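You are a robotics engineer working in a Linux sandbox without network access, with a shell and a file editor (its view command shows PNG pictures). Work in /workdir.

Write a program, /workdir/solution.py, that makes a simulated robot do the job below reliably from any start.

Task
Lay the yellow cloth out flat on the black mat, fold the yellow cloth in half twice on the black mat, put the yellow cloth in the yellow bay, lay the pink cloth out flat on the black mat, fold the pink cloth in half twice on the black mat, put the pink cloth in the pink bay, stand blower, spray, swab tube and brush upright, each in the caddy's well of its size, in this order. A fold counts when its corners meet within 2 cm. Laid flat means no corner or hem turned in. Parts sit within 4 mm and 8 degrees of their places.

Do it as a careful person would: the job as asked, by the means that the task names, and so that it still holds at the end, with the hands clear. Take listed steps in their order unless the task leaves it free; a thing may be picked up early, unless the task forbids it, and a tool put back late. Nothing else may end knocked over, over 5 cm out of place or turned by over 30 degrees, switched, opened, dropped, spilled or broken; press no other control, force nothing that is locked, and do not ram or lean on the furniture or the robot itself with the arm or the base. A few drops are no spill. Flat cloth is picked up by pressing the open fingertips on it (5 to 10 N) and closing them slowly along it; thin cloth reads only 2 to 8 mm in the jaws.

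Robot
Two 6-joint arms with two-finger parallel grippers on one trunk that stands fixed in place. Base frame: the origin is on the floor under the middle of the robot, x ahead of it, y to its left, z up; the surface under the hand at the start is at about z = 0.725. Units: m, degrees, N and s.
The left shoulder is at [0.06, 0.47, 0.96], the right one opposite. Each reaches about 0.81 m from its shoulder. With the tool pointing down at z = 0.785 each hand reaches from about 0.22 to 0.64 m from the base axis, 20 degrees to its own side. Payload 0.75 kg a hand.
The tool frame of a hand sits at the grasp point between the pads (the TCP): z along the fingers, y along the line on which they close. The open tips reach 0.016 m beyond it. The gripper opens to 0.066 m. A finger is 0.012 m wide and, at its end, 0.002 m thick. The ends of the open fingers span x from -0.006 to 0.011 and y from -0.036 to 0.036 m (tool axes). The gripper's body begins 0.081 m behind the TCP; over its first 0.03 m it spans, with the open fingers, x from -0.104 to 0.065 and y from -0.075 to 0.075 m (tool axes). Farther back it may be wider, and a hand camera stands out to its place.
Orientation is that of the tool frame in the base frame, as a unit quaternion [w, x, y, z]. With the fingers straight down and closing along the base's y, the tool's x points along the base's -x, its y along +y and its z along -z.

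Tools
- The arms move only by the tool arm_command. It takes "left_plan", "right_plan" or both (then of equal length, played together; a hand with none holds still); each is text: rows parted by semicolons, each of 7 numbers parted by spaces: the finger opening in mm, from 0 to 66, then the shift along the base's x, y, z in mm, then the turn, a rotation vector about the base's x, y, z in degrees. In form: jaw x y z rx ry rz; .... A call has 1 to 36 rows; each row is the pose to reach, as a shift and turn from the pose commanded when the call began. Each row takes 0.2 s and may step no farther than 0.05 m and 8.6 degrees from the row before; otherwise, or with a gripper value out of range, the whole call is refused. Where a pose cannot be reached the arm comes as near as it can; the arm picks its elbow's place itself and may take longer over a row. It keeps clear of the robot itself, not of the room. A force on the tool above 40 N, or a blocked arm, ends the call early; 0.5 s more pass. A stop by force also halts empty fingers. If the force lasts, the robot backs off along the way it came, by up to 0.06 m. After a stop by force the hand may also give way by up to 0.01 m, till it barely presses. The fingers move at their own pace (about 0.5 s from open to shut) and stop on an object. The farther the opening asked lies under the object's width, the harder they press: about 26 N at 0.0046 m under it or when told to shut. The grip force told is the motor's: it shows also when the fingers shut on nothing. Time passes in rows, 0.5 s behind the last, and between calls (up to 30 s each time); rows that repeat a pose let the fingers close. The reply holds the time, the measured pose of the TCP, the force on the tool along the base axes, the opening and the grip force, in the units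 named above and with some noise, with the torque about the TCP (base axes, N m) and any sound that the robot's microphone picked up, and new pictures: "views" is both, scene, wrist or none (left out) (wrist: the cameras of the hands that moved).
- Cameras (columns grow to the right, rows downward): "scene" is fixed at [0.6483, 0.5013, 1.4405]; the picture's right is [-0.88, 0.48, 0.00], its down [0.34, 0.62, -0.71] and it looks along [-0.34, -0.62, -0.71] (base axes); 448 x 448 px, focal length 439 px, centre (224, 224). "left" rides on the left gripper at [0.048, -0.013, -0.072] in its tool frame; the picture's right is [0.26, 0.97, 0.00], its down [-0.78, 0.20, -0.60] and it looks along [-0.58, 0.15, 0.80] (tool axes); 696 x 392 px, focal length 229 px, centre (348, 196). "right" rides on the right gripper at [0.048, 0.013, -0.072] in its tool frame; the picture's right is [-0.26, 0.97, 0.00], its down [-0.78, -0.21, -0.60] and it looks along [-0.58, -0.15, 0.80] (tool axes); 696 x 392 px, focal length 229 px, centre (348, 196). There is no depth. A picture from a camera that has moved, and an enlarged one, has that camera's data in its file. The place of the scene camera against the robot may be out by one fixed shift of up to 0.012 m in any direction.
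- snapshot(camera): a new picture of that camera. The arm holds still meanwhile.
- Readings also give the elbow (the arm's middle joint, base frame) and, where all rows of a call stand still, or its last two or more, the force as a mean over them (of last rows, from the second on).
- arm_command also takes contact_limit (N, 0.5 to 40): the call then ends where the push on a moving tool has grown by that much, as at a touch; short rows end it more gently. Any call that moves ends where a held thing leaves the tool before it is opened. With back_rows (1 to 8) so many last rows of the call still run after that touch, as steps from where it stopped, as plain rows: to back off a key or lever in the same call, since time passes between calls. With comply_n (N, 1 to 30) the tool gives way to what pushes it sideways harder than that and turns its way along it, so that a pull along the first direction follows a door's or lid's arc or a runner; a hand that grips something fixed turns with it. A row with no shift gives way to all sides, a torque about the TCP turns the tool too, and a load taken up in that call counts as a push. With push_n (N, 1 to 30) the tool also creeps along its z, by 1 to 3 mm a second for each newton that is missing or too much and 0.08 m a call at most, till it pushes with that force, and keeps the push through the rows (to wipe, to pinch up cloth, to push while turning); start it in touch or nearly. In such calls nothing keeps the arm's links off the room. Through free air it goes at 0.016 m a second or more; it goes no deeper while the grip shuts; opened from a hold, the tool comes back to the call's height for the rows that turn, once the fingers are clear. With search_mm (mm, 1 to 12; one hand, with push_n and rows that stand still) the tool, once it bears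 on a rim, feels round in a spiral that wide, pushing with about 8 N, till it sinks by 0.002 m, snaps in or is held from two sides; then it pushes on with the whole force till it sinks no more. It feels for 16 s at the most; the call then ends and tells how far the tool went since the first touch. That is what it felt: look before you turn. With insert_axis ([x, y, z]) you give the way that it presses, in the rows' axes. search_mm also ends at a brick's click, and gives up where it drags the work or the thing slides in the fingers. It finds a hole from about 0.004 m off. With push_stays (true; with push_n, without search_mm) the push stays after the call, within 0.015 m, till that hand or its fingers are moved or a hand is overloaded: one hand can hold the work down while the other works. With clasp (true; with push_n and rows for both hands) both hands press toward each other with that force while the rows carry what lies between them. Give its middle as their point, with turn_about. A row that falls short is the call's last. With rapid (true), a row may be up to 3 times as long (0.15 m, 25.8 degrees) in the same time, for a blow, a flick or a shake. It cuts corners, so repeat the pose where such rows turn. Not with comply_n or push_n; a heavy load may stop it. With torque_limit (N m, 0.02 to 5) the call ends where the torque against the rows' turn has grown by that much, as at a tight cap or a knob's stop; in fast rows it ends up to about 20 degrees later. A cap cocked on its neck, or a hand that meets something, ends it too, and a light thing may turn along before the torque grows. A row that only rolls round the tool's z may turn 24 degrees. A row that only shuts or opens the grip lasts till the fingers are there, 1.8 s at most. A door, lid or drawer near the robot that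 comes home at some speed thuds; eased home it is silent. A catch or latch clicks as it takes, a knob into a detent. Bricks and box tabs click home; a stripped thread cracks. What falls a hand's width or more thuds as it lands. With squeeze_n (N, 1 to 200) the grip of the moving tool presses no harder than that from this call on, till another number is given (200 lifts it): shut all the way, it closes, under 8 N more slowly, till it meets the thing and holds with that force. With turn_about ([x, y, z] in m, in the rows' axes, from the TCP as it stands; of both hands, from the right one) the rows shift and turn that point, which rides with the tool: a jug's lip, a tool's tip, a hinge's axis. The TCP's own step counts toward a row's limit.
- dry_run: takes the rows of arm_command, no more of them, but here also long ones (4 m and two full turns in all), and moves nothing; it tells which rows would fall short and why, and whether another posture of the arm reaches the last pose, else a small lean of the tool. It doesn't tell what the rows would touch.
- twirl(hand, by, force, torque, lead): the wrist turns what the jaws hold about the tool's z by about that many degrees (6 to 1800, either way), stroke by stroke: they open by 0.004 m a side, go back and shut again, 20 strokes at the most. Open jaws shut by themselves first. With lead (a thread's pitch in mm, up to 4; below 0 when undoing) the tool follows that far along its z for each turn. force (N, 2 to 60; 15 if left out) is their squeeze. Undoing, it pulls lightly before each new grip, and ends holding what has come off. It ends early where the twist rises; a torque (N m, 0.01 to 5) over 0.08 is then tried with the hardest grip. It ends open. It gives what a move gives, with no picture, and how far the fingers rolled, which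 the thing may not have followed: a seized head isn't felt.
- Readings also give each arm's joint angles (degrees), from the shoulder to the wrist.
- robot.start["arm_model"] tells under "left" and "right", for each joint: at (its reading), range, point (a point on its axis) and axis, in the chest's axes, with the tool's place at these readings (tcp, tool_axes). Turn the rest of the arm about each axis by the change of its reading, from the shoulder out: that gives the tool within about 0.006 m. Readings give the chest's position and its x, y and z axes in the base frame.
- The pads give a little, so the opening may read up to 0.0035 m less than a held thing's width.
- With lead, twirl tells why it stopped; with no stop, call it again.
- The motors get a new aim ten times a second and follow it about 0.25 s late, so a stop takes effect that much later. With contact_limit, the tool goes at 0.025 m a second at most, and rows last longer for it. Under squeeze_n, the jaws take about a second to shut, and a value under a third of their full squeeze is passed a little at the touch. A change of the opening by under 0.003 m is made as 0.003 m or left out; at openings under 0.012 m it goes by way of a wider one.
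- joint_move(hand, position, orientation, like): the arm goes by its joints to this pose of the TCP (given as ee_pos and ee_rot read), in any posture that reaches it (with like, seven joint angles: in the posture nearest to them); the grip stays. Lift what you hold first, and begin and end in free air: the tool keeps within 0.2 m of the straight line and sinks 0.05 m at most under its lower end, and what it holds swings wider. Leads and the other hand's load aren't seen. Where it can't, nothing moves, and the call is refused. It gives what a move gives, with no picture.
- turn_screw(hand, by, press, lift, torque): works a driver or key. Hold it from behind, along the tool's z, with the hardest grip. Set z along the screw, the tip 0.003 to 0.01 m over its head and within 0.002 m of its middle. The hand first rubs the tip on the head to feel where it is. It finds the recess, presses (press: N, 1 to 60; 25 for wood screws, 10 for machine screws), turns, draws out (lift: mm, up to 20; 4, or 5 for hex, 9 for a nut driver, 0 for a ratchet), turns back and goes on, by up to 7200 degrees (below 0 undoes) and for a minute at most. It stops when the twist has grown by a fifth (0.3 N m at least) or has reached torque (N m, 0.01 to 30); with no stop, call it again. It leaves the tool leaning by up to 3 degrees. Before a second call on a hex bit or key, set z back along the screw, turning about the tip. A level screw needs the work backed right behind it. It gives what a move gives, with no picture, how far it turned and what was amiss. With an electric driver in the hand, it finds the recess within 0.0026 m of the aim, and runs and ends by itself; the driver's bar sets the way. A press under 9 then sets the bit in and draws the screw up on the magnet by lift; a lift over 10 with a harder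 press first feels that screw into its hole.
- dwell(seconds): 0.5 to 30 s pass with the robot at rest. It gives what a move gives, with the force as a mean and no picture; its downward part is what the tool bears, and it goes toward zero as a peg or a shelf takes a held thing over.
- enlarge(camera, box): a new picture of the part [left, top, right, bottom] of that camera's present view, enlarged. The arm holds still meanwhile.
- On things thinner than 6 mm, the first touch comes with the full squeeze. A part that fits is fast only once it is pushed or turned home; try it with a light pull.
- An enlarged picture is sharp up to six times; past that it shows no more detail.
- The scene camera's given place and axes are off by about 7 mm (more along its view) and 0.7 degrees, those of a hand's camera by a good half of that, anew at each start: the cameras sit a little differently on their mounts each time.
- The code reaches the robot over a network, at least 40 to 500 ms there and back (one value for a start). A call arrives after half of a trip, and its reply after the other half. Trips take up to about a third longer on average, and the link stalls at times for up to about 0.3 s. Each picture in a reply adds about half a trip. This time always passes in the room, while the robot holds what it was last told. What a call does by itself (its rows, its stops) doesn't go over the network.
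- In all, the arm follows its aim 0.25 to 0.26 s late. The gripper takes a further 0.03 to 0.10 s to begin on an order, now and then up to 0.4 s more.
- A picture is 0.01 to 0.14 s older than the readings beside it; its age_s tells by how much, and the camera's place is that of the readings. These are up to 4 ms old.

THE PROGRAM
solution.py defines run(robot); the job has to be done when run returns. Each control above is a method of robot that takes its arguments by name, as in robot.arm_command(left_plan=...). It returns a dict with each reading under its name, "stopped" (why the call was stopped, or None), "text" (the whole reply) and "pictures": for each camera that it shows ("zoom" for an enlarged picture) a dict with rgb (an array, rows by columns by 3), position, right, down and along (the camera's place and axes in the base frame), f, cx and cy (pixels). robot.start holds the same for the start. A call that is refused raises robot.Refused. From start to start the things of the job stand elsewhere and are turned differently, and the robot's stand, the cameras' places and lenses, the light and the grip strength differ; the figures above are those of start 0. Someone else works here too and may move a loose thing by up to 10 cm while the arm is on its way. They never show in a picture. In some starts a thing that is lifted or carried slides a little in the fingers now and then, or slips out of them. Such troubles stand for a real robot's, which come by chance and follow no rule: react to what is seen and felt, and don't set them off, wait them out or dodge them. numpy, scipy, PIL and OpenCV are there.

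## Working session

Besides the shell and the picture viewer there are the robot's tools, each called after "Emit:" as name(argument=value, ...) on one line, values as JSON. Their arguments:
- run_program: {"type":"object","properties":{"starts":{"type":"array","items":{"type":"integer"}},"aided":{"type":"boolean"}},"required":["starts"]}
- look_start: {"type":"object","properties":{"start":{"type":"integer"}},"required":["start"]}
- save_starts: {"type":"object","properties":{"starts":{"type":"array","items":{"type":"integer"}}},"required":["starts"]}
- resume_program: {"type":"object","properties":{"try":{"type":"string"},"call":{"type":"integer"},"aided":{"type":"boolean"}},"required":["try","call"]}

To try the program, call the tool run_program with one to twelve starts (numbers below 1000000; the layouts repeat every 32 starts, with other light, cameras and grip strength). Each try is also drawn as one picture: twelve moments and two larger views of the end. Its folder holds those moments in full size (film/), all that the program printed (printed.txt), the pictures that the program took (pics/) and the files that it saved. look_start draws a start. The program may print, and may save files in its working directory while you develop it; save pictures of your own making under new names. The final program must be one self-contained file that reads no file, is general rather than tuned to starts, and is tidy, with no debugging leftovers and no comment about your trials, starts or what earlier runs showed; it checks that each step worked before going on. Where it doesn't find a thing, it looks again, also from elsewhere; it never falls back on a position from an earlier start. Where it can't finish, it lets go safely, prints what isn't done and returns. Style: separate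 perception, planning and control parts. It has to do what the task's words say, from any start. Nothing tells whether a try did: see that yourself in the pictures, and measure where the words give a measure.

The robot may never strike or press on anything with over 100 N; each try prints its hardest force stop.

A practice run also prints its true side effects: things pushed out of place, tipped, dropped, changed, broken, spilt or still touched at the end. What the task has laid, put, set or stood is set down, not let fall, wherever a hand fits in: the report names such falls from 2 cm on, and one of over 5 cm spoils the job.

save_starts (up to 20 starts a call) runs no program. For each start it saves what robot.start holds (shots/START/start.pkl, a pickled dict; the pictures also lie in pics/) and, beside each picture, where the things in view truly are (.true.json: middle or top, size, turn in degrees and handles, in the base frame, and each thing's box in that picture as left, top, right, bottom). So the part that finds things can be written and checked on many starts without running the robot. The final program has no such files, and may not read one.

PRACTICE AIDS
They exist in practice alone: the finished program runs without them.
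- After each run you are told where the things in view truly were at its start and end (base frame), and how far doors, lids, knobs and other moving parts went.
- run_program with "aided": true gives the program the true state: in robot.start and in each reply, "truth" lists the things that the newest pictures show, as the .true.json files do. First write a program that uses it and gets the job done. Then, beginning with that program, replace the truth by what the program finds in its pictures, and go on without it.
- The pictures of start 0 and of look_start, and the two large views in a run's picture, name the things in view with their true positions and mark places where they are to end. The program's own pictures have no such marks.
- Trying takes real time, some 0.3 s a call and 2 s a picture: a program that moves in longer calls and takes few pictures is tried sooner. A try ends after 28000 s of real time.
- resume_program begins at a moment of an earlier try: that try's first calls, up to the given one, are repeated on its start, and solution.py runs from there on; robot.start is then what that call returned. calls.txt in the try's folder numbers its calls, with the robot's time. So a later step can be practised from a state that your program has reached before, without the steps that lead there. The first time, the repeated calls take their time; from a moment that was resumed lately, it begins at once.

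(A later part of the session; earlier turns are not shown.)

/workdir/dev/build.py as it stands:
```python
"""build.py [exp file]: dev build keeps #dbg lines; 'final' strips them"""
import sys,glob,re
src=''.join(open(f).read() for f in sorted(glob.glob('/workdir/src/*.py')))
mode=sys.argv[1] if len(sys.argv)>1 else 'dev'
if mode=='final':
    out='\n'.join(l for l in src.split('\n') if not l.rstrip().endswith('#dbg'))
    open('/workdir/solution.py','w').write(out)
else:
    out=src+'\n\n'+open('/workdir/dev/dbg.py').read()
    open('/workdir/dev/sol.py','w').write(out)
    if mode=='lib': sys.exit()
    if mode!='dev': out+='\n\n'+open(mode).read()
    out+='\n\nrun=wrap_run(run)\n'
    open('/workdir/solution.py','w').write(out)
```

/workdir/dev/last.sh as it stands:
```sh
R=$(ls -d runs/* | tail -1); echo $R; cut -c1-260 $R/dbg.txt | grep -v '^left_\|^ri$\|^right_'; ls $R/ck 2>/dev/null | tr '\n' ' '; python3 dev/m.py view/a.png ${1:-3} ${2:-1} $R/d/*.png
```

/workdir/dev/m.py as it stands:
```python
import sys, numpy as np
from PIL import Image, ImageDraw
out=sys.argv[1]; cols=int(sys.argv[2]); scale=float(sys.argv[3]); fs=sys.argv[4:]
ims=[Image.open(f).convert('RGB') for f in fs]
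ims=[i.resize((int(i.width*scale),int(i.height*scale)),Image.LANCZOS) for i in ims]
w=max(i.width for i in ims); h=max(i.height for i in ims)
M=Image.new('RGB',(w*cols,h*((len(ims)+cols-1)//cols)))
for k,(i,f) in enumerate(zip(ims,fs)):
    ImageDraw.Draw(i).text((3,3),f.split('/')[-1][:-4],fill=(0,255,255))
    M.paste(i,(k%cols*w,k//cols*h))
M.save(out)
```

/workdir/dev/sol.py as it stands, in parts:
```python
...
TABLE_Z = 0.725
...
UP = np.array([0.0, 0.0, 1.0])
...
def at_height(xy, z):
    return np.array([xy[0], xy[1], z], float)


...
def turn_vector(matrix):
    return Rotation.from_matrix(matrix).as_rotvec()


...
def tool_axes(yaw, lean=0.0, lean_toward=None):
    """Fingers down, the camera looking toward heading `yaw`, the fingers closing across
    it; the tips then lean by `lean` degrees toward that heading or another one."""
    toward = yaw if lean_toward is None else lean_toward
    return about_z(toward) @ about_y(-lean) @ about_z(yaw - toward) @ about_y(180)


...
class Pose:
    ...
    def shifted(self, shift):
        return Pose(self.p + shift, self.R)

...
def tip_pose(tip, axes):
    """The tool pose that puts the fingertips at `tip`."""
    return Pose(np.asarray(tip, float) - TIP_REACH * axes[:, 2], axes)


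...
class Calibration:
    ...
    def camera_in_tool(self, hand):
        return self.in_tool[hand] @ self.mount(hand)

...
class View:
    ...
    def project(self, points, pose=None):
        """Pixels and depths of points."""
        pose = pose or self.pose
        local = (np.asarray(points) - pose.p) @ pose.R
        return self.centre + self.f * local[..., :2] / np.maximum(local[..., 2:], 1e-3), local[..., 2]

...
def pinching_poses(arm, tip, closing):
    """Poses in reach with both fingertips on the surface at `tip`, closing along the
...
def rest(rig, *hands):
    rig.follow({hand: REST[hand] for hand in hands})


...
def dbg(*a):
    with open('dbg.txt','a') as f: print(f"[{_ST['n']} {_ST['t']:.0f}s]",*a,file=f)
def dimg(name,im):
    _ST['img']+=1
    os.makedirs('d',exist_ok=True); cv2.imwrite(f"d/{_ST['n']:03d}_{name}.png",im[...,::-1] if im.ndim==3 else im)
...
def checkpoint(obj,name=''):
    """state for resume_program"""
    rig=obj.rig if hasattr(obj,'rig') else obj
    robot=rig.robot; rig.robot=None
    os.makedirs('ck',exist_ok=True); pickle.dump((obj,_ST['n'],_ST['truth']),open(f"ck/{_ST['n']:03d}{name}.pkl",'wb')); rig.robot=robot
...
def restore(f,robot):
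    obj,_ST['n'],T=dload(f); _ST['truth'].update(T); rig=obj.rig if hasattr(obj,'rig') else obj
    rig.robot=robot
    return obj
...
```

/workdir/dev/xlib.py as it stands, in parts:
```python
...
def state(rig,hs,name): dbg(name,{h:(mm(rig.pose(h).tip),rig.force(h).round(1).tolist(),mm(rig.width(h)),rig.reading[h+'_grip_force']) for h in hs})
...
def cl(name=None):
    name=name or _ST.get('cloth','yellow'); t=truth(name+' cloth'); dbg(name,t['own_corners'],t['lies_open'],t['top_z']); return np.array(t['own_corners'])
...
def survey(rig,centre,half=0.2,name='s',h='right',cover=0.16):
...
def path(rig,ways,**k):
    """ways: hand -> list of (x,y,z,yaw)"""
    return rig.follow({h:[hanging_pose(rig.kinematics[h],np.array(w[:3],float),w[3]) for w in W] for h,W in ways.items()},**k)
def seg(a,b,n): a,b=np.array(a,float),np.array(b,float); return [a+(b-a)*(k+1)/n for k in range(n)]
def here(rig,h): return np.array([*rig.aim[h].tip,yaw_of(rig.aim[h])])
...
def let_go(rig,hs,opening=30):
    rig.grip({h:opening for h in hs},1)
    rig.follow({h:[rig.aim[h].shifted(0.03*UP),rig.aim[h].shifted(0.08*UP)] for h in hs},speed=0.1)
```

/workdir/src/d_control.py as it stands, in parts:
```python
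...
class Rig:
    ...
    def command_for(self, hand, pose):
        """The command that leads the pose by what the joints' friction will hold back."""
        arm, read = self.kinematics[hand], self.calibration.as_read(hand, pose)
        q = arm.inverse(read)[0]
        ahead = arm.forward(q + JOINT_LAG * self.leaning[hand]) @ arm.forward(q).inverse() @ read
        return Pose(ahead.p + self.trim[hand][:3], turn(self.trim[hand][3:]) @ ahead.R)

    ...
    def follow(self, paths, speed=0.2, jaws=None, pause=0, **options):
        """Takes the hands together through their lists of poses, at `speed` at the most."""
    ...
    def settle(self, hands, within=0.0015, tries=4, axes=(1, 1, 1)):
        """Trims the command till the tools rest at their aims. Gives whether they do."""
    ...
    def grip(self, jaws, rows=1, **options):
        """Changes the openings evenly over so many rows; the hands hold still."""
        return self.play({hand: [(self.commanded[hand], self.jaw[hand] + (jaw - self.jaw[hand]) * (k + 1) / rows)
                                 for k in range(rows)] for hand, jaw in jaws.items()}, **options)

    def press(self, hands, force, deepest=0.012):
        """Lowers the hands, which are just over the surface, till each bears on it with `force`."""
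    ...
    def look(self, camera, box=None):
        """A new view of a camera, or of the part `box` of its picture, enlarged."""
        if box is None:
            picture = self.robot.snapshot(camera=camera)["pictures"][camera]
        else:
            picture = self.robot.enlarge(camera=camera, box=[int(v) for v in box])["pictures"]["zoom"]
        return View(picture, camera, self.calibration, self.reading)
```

View /workdir/view/a.png

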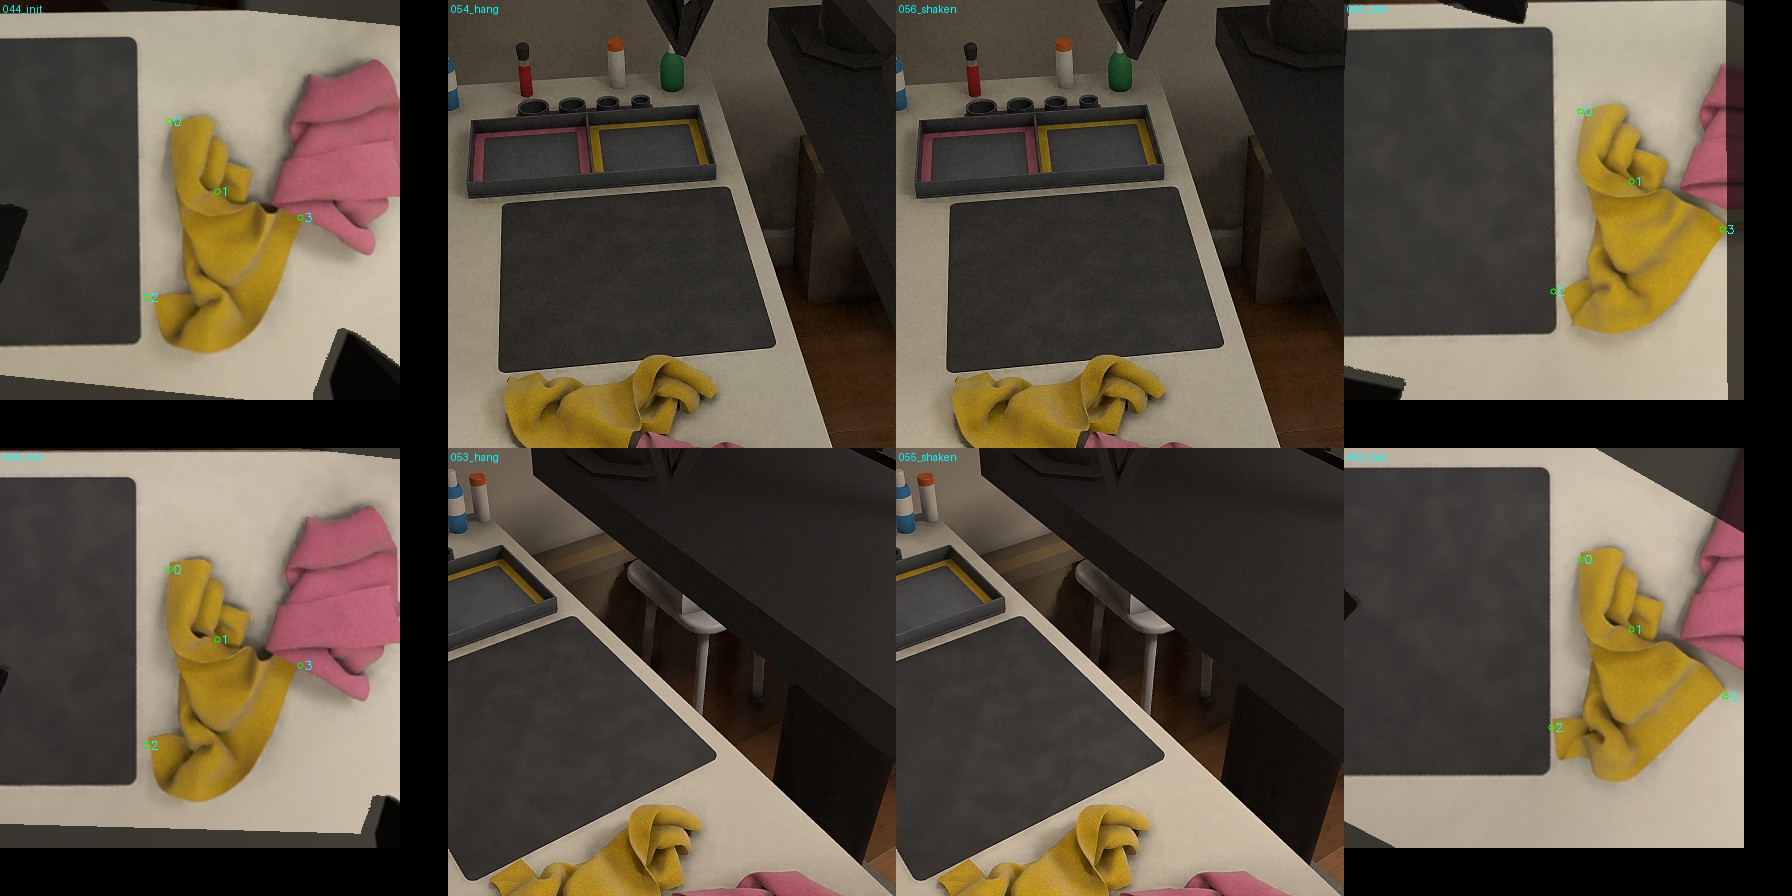

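```bash
cd /workdir; cat >> dev/xlib.py <<'E'
def peek(rig,h,name,half=0.05):
    v=rig.samples[h]; cam=rig.calibration.camera_in_tool(h); u=v.project(np.array([0,0,0.012]),cam)[0]
    z=rig.look(h,[u[0]-130,u[1]-80,u[0]+130,u[1]+66]); dimg(name,cv2.resize(z.rgb,None,fx=0.6,fy=0.6,interpolation=cv2.INTER_AREA)); return z
def down(rig,poses,opening,force=7):
    hs=list(poses)
    rig.follow({h:[Pose(at_height(rig.aim[h].p,max(rig.aim[h].p[2],0.80)),rig.aim[h].R),p.shifted(0.06*UP),p.shifted(0.012*UP)] for h,p in poses.items()},jaws={h:opening for h in hs},pause=1)
    rig.settle(hs,0.003,2)
    rig.follow({h:p.shifted(-0.002*UP) for h,p in poses.items()},speed=0.05,pause=2)
    rig.press(hs,force); state(rig,hs,'pressed')
E
cat > dev/x7.py <<'E'
exec(open('/workdir/dev/xlib.py').read())
def run(robot):
    rig=restore('/workdir/runs/010_start102/ck/062.pkl',robot); L=rig.kinematics['left']
    tip=np.array([0.510,0.211,TABLE_Z])
    down(rig,{'left':pinching_poses(L,tip,0)[0][1]},45); peek(rig,'left','45')
    for j in (38,31,24,17,0):
        rig.grip({'left':j},2); state(rig,['left'],j); peek(rig,'left',str(j))
    a=here(rig,'left')
    path(rig,{'left':[a+[0,0,0.03,0]]},speed=0.08); state(rig,['left'],'lifted'); peek(rig,'left','up')
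    path(rig,{'left':[a+[0,0,0.08,0]]},speed=0.08); state(rig,['left'],'lifted'); peek(rig,'left','up2'); cl(); checkpoint(rig)
E
python3 dev/build.py dev/x7.py
```

```text
(no output)
```

Emit:
resume_program(try="010_start102", call=62, aided=true)

```text
start 102: the program ran to its end; ended at 112 s after 20 calls; force stops 0; side effects: kit cloth yellow is still touched; picture: runs/011_start102/film.png
truly, at the start (base frame, m): yellow cloth middle [0.483, 0.14, 0.74], its own corners [[0.381, 0.099, 0.726], [0.451, 0.147, 0.726], [0.557, 0.076, 0.727], [0.478, 0.23, 0.727]], 29% lying open; black mat top [0.45, -0.1, 0.727], turned -90.0 degrees; yellow bay top [0.396, -0.37, 0.729], turned -90.0 degrees; pink cloth middle [0.42, 0.264, 0.741], its own corners [[0.429, 0.337, 0.726], [0.504, 0.282, 0.726], [0.403, 0.32, 0.729], [0.329, 0.294, 0.726]], 27% lying open; pink bay top [0.564, -0.37, 0.729], turned -90.0 degrees; air blower middle [0.478, -0.556, 0.777], turned 17.0 degrees; screen spray middle [0.333, -0.579, 0.777], turned 79.0 degrees; swab tube middle [0.284, -0.59, 0.764], turned -89.0 degrees; dusting brush middle [0.423, -0.568, 0.769], turned -57.0 degrees; cleaning caddy middle [0.48, -0.395, 0.739], turned -90.0 degrees
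truly, at the end (base frame, m): yellow cloth middle [0.487, 0.143, 0.744], its own corners [[0.385, 0.09, 0.731], [0.451, 0.147, 0.727], [0.56, 0.074, 0.726], [0.514, 0.237, 0.811]], 31% lying open; black mat top [0.45, -0.1, 0.727], turned -90.0 degrees; yellow bay top [0.396, -0.37, 0.729], turned -90.0 degrees; pink cloth middle [0.42, 0.264, 0.741], its own corners [[0.429, 0.337, 0.726], [0.504, 0.282, 0.726], [0.403, 0.32, 0.729], [0.329, 0.294, 0.726]], 27% lying open; pink bay top [0.564, -0.37, 0.729], turned -90.0 degrees; air blower middle [0.478, -0.556, 0.777], turned 17.0 degrees; screen spray middle [0.333, -0.579, 0.777], turned 79.0 degrees; swab tube middle [0.284, -0.59, 0.764], turned -89.0 degrees; dusting brush middle [0.423, -0.568, 0.769], turned -57.0 degrees; cooling fan middle [0.562, 0.461, 0.763], turned -90.0 degrees; card rack middle [0.54, 0.5, 0.738], turned -90.0 degrees; array drive middle [0.365, 0.473, 0.783], turned -90.0 degrees; dust filter middle [0.6, 0.5, 0.761], turned -90.0 degrees; array drive middle [0.365, 0.501, 0.783], turned -90.0 degrees; cooling fan middle [0.562, 0.539, 0.763], turned -90.0 degrees; cleaning caddy middle [0.48, -0.395, 0.739], turned -90.0 degrees
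```

```bash
cd /workdir; sh dev/last.sh 4 1
```

```text
runs/011_start102
[67 100s] pressed {'left': ([512.9, 209.1, 726.7], [-2.8, 1.0, 6.4], 45.2, 0.2)}
[69 102s] 38 {'left': ([515.5, 209.3, 726.8], [-0.7, -0.3, 7.8], 39.8, 0.0)}
[71 104s] 31 {'left': ([515.4, 209.9, 726.9], [-0.5, -0.0, 7.4], 30.5, 0.1)}
[73 106s] 24 {'left': ([515.8, 210.0, 726.8], [0.0, -0.3, 8.0], 22.6, 1.7)}
[75 107s] 17 {'left': ([515.7, 209.9, 726.8], [0.8, -1.1, 8.8], 15.7, 1.4)}
[77 109s] 0 {'left': ([515.1, 210.3, 726.9], [0.1, -0.1, 6.6], 2.3, 13.1)}
[79 110s] lifted {'left': ([511.0, 212.5, 748.1], [2.6, -1.7, -1.6], 2.2, 12.7)}
[81 112s] lifted {'left': ([509.6, 213.4, 793.8], [0.5, -0.2, -1.2], 2.2, 12.7)}
[82 112s] yellow [[0.385, 0.09, 0.731], [0.451, 0.147, 0.727], [0.56, 0.074, 0.726], [0.513, 0.237, 0.811]] 0.31 0.811
[82 112s] real time 41 cpu 1
082.pkl 
```

View /workdir/view/a.png

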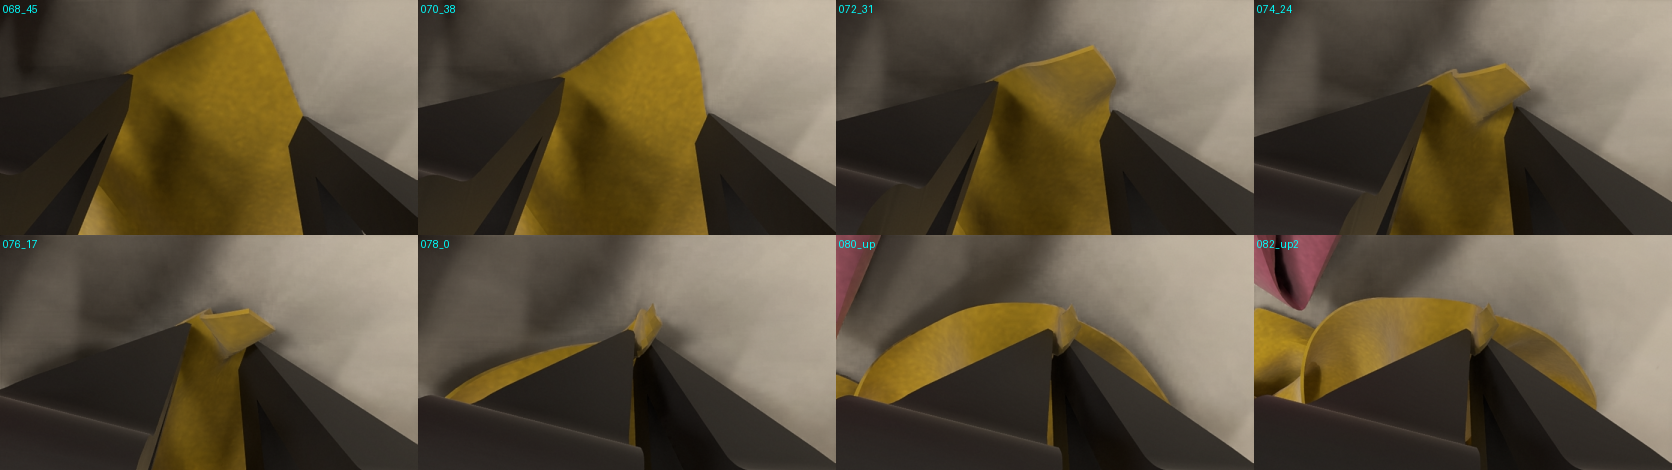

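```bash
cd /workdir; cat > dev/x8.py <<'E'
exec(open('/workdir/dev/xlib.py').read())
def run(robot):
    rig=restore('/workdir/runs/011_start102/ck/082.pkl',robot); L=rig.kinematics['left']
    a=here(rig,'left'); dbg(a)
    top=np.array([0.40,0.10,1.10,a[3]])
    path(rig,{'left':seg(a,top,4)},speed=0.2,pause=4); state(rig,['left'],'top')
    rig.follow({'right':tip_pose([0.36,-0.27,0.98],tool_axes(80,45))},jaws={'right':66},pause=1)
    dimg('hang',rig.look('right').rgb); cl(); checkpoint(rig)
    s=np.array([0.32,0.0,1.07,-130]); e=np.array([0.60,0.12,0.745,-150])
    path(rig,{'left':seg(top,s,2)},pause=3); dimg('hang2',rig.look('right').rgb); cl()
    W=seg(s,e,8)
    for i in (0,2,4,6):
        path(rig,{'left':W[i:i+2]},speed=0.2); dimg('lay',rig.look('right').rgb)
    state(rig,['left'],'laid'); let_go(rig,['left'],45); rest(rig,'right')
    survey(rig,(0.47,0.06),h='left',name='laid'); cl(); checkpoint(rig)
E
python3 dev/build.py dev/x8.py
```

```text
(no output)
```

Emit:
resume_program(try="011_start102", call=82, aided=true)

```text
start 102: the program ran to its end; ended at 139 s after 19 calls; force stops 0; side effects: none; picture: runs/012_start102/film.png
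truly, at the start (base frame, m): yellow cloth middle [0.483, 0.14, 0.74], its own corners [[0.381, 0.099, 0.726], [0.451, 0.147, 0.726], [0.557, 0.076, 0.727], [0.478, 0.23, 0.727]], 29% lying open; black mat top [0.45, -0.1, 0.727], turned -90.0 degrees; yellow bay top [0.396, -0.37, 0.729], turned -90.0 degrees; pink cloth middle [0.42, 0.264, 0.741], its own corners [[0.429, 0.337, 0.726], [0.504, 0.282, 0.726], [0.403, 0.32, 0.729], [0.329, 0.294, 0.726]], 27% lying open; pink bay top [0.564, -0.37, 0.729], turned -90.0 degrees; air blower middle [0.478, -0.556, 0.777], turned 17.0 degrees; screen spray middle [0.333, -0.579, 0.777], turned 79.0 degrees; swab tube middle [0.284, -0.59, 0.764], turned -89.0 degrees; dusting brush middle [0.423, -0.568, 0.769], turned -57.0 degrees; cleaning caddy middle [0.48, -0.395, 0.739], turned -90.0 degrees
truly, at the end (base frame, m): yellow cloth middle [0.477, 0.076, 0.737], its own corners [[0.441, 0.031, 0.728], [0.322, 0.033, 0.732], [0.502, 0.076, 0.727], [0.637, 0.146, 0.726]], 48% lying open; black mat top [0.45, -0.1, 0.727], turned -90.0 degrees; yellow bay top [0.396, -0.37, 0.729], turned -90.0 degrees; pink cloth middle [0.42, 0.264, 0.741], its own corners [[0.429, 0.337, 0.726], [0.504, 0.282, 0.726], [0.403, 0.32, 0.729], [0.329, 0.294, 0.726]], 27% lying open; pink bay top [0.564, -0.37, 0.729], turned -90.0 degrees; air blower middle [0.478, -0.556, 0.777], turned 17.0 degrees; screen spray middle [0.333, -0.579, 0.777], turned 79.0 degrees; swab tube middle [0.284, -0.59, 0.764], turned -89.0 degrees; dusting brush middle [0.423, -0.568, 0.769], turned -57.0 degrees; cleaning caddy middle [0.48, -0.395, 0.739], turned -90.0 degrees
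```

```bash
cd /workdir; sh dev/last.sh 3 0.8
```

```text
runs/012_start102
[82 0s] [  0.51     0.211    0.7991 -90.    ]
[83 116s] top {'left': ([408.7, 99.2, 1101.1], [-3.3, 3.9, -2.5], 2.2, 12.3)}
[85 119s] yellow [[0.456, 0.126, 0.874], [0.393, 0.054, 0.779], [0.412, 0.156, 0.879], [0.413, 0.124, 1.117]] 0.18 1.117
[87 122s] yellow [[0.384, 0.002, 0.843], [0.287, -0.004, 0.747], [0.367, 0.055, 0.851], [0.344, 0.022, 1.086]] 0.17 1.086
[95 128s] laid {'left': ([600.6, 123.1, 742.1], [0.6, -1.0, 0.0], 2.2, 13.0)}
[101 138s] yellow [[0.441, 0.031, 0.728], [0.322, 0.033, 0.732], [0.502, 0.076, 0.727], [0.637, 0.146, 0.726]] 0.48 0.758
[101 138s] real time 48 cpu 1
085.pkl 101.pkl 
```

View /workdir/view/a.png

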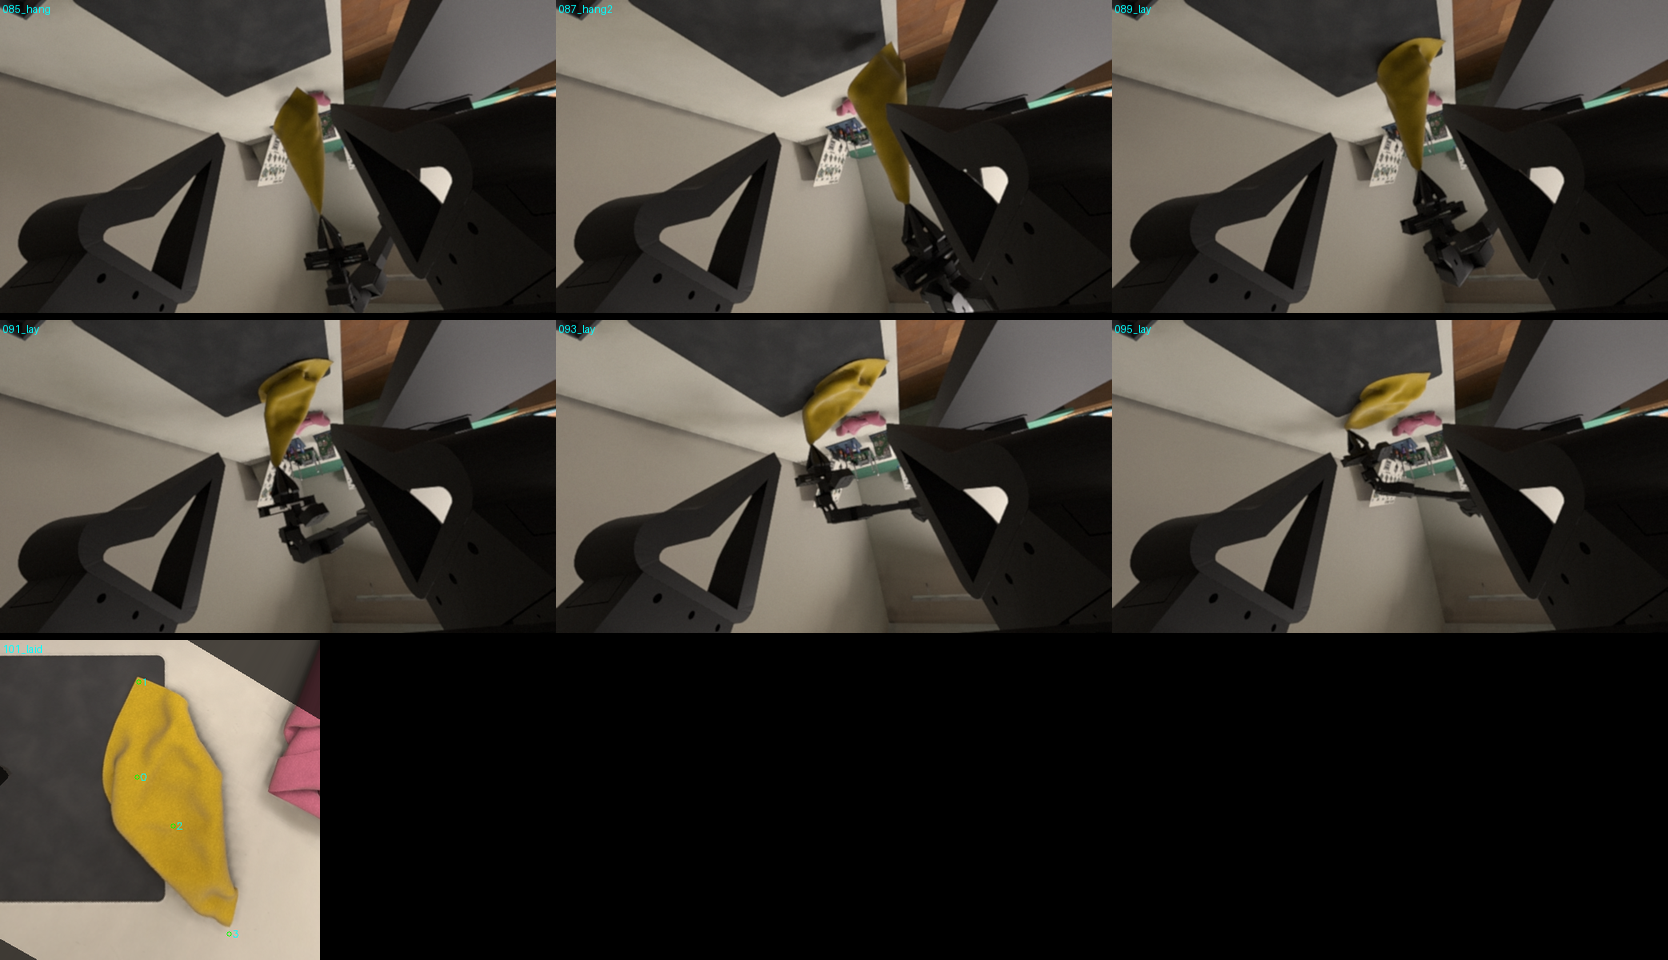

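```bash
cd /workdir; cat > dev/x9.py <<'E'
exec(open('/workdir/dev/xlib.py').read())
def dry(rig,P):
    plans={}
    for h,p in P.items():
        o=rig.commanded[h]; c=rig.command_for(h,p)
        plans[h+'_plan']=' '.join(f'{v:.2f}' for v in (45,*(1000*(c.p-o.p)),*np.degrees(turn_vector(c.R@o.R.T))))
    return rig.robot.dry_run(**plans)
def run(robot):
    rig=restore('/workdir/runs/012_start102/ck/101.pkl',robot)
    rig.follow({'left':tip_pose([0.38,0.2,0.85],tool_axes(0)),'right':tip_pose([0.38,-0.2,0.85],tool_axes(0))})
    first=True
    for yl,yr,ll,lr in [(0,0,0,0),(-45,45,0,0),(-90,90,0,0),(-90,-90,0,0),(90,-90,0,0),(-25,25,0,0),(-65,65,0,0),(-45,45,15,15),(-90,90,15,15),(-90,0,0,0),(-90,45,0,0),(45,-45,0,0),(-45,0,0,0)]:
        lo,hi=0.06,0.32
        for _ in range(5):
            d=(lo+hi)/2
            r=dry(rig,{'left':tip_pose([0.36,d/2,0.80],tool_axes(yl,ll)),'right':tip_pose([0.36,-d/2,0.80],tool_axes(yr,lr))})
            t=r['text']; ok='short' not in t or 'no row' in t.lower()
            if first: dbg(d,t[:400],[k for k in r if not k.startswith(('left','right'))])
            if ok: hi=d
            else: lo=d; why=t
        first=False
        dbg(yl,yr,ll,lr,round(lo,3),round(hi,3))
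E
python3 dev/build.py dev/x9.py
```

```text
(no output)
```

Emit:
resume_program(try="012_start102", call=101)

```text
start 102: the program ran to its end; ended at 149 s after 66 calls; force stops 0; side effects: none; picture: runs/013_start102/film.png
truly, at the start (base frame, m): yellow cloth middle [0.483, 0.14, 0.74], its own corners [[0.381, 0.099, 0.726], [0.451, 0.147, 0.726], [0.557, 0.076, 0.727], [0.478, 0.23, 0.727]], 29% lying open; black mat top [0.45, -0.1, 0.727], turned -90.0 degrees; yellow bay top [0.396, -0.37, 0.729], turned -90.0 degrees; pink cloth middle [0.42, 0.264, 0.741], its own corners [[0.429, 0.337, 0.726], [0.504, 0.282, 0.726], [0.403, 0.32, 0.729], [0.329, 0.294, 0.726]], 27% lying open; pink bay top [0.564, -0.37, 0.729], turned -90.0 degrees; air blower middle [0.478, -0.556, 0.777], turned 17.0 degrees; screen spray middle [0.333, -0.579, 0.777], turned 79.0 degrees; swab tube middle [0.284, -0.59, 0.764], turned -89.0 degrees; dusting brush middle [0.423, -0.568, 0.769], turned -57.0 degrees; cleaning caddy middle [0.48, -0.395, 0.739], turned -90.0 degrees
truly, at the end (base frame, m): yellow cloth middle [0.477, 0.076, 0.737], its own corners [[0.441, 0.031, 0.728], [0.322, 0.033, 0.732], [0.502, 0.076, 0.727], [0.637, 0.146, 0.726]], 48% lying open; black mat top [0.45, -0.1, 0.727], turned -90.0 degrees; yellow bay top [0.396, -0.37, 0.729], turned -90.0 degrees; pink cloth middle [0.42, 0.264, 0.741], its own corners [[0.429, 0.337, 0.726], [0.504, 0.282, 0.726], [0.403, 0.32, 0.729], [0.329, 0.294, 0.726]], 27% lying open; pink bay top [0.564, -0.37, 0.729], turned -90.0 degrees; air blower middle [0.478, -0.556, 0.777], turned 17.0 degrees; screen spray middle [0.333, -0.579, 0.777], turned 79.0 degrees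; swab tube middle [0.284, -0.59, 0.764], turned -89.0 degrees; dusting brush middle [0.423, -0.568, 0.769], turned -57.0 degrees; cleaning caddy middle [0.48, -0.395, 0.739], turned -90.0 degrees
```

```bash
cd /workdir; cat runs/013*/dbg.txt | cut -c1-500
```

```text
[103 141s] 0.19 every row is in reach ['stopped', 'text', 'every row is in reach', 'pictures']
[104 141s] 0.125 every row is in reach ['stopped', 'text', 'every row is in reach', 'pictures']
[105 141s] 0.0925 every row is in reach ['stopped', 'text', 'every row is in reach', 'pictures']
[106 141s] 0.07625 every row is in reach ['stopped', 'text', 'every row is in reach', 'pictures']
[107 141s] 0.06812499999999999 left hand would fall short: row 1 (row 1: the arm would meet the other arm; short by 0.016 m and 0.0 degrees; another posture of the arm reaches the last pose)
right hand would fall short: row 1 (row 1: the arm would meet the other arm; short by 0.011 m and 0.0 degrees; another posture of the arm reaches the last pose) ['stopped', 'text', 'pictures']
[107 141s] 0 0 0 0 0.068 0.076
[112 141s] -45 45 0 0 0.068 0.076
[117 141s] -90 90 0 0 0.141 0.149
[122 141s] -90 -90 0 0 0.149 0.158
[127 141s] 90 -90 0 0 0.084 0.092
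[132 141s] -25 25 0 0 0.068 0.076
[137 141s] -65 65 0 0 0.117 0.125
[142 141s] -45 45 15 15 0.06 0.068
[147 141s] -90 90 15 15 0.076 0.084
[152 141s] -90 0 0 0 0.141 0.149
[157 141s] -90 45 0 0 0.141 0.149
[162 141s] 45 -45 0 0 0.092 0.101
[167 141s] -45 0 0 0 0.068 0.076
[167 141s] real time 20 cpu 1
```

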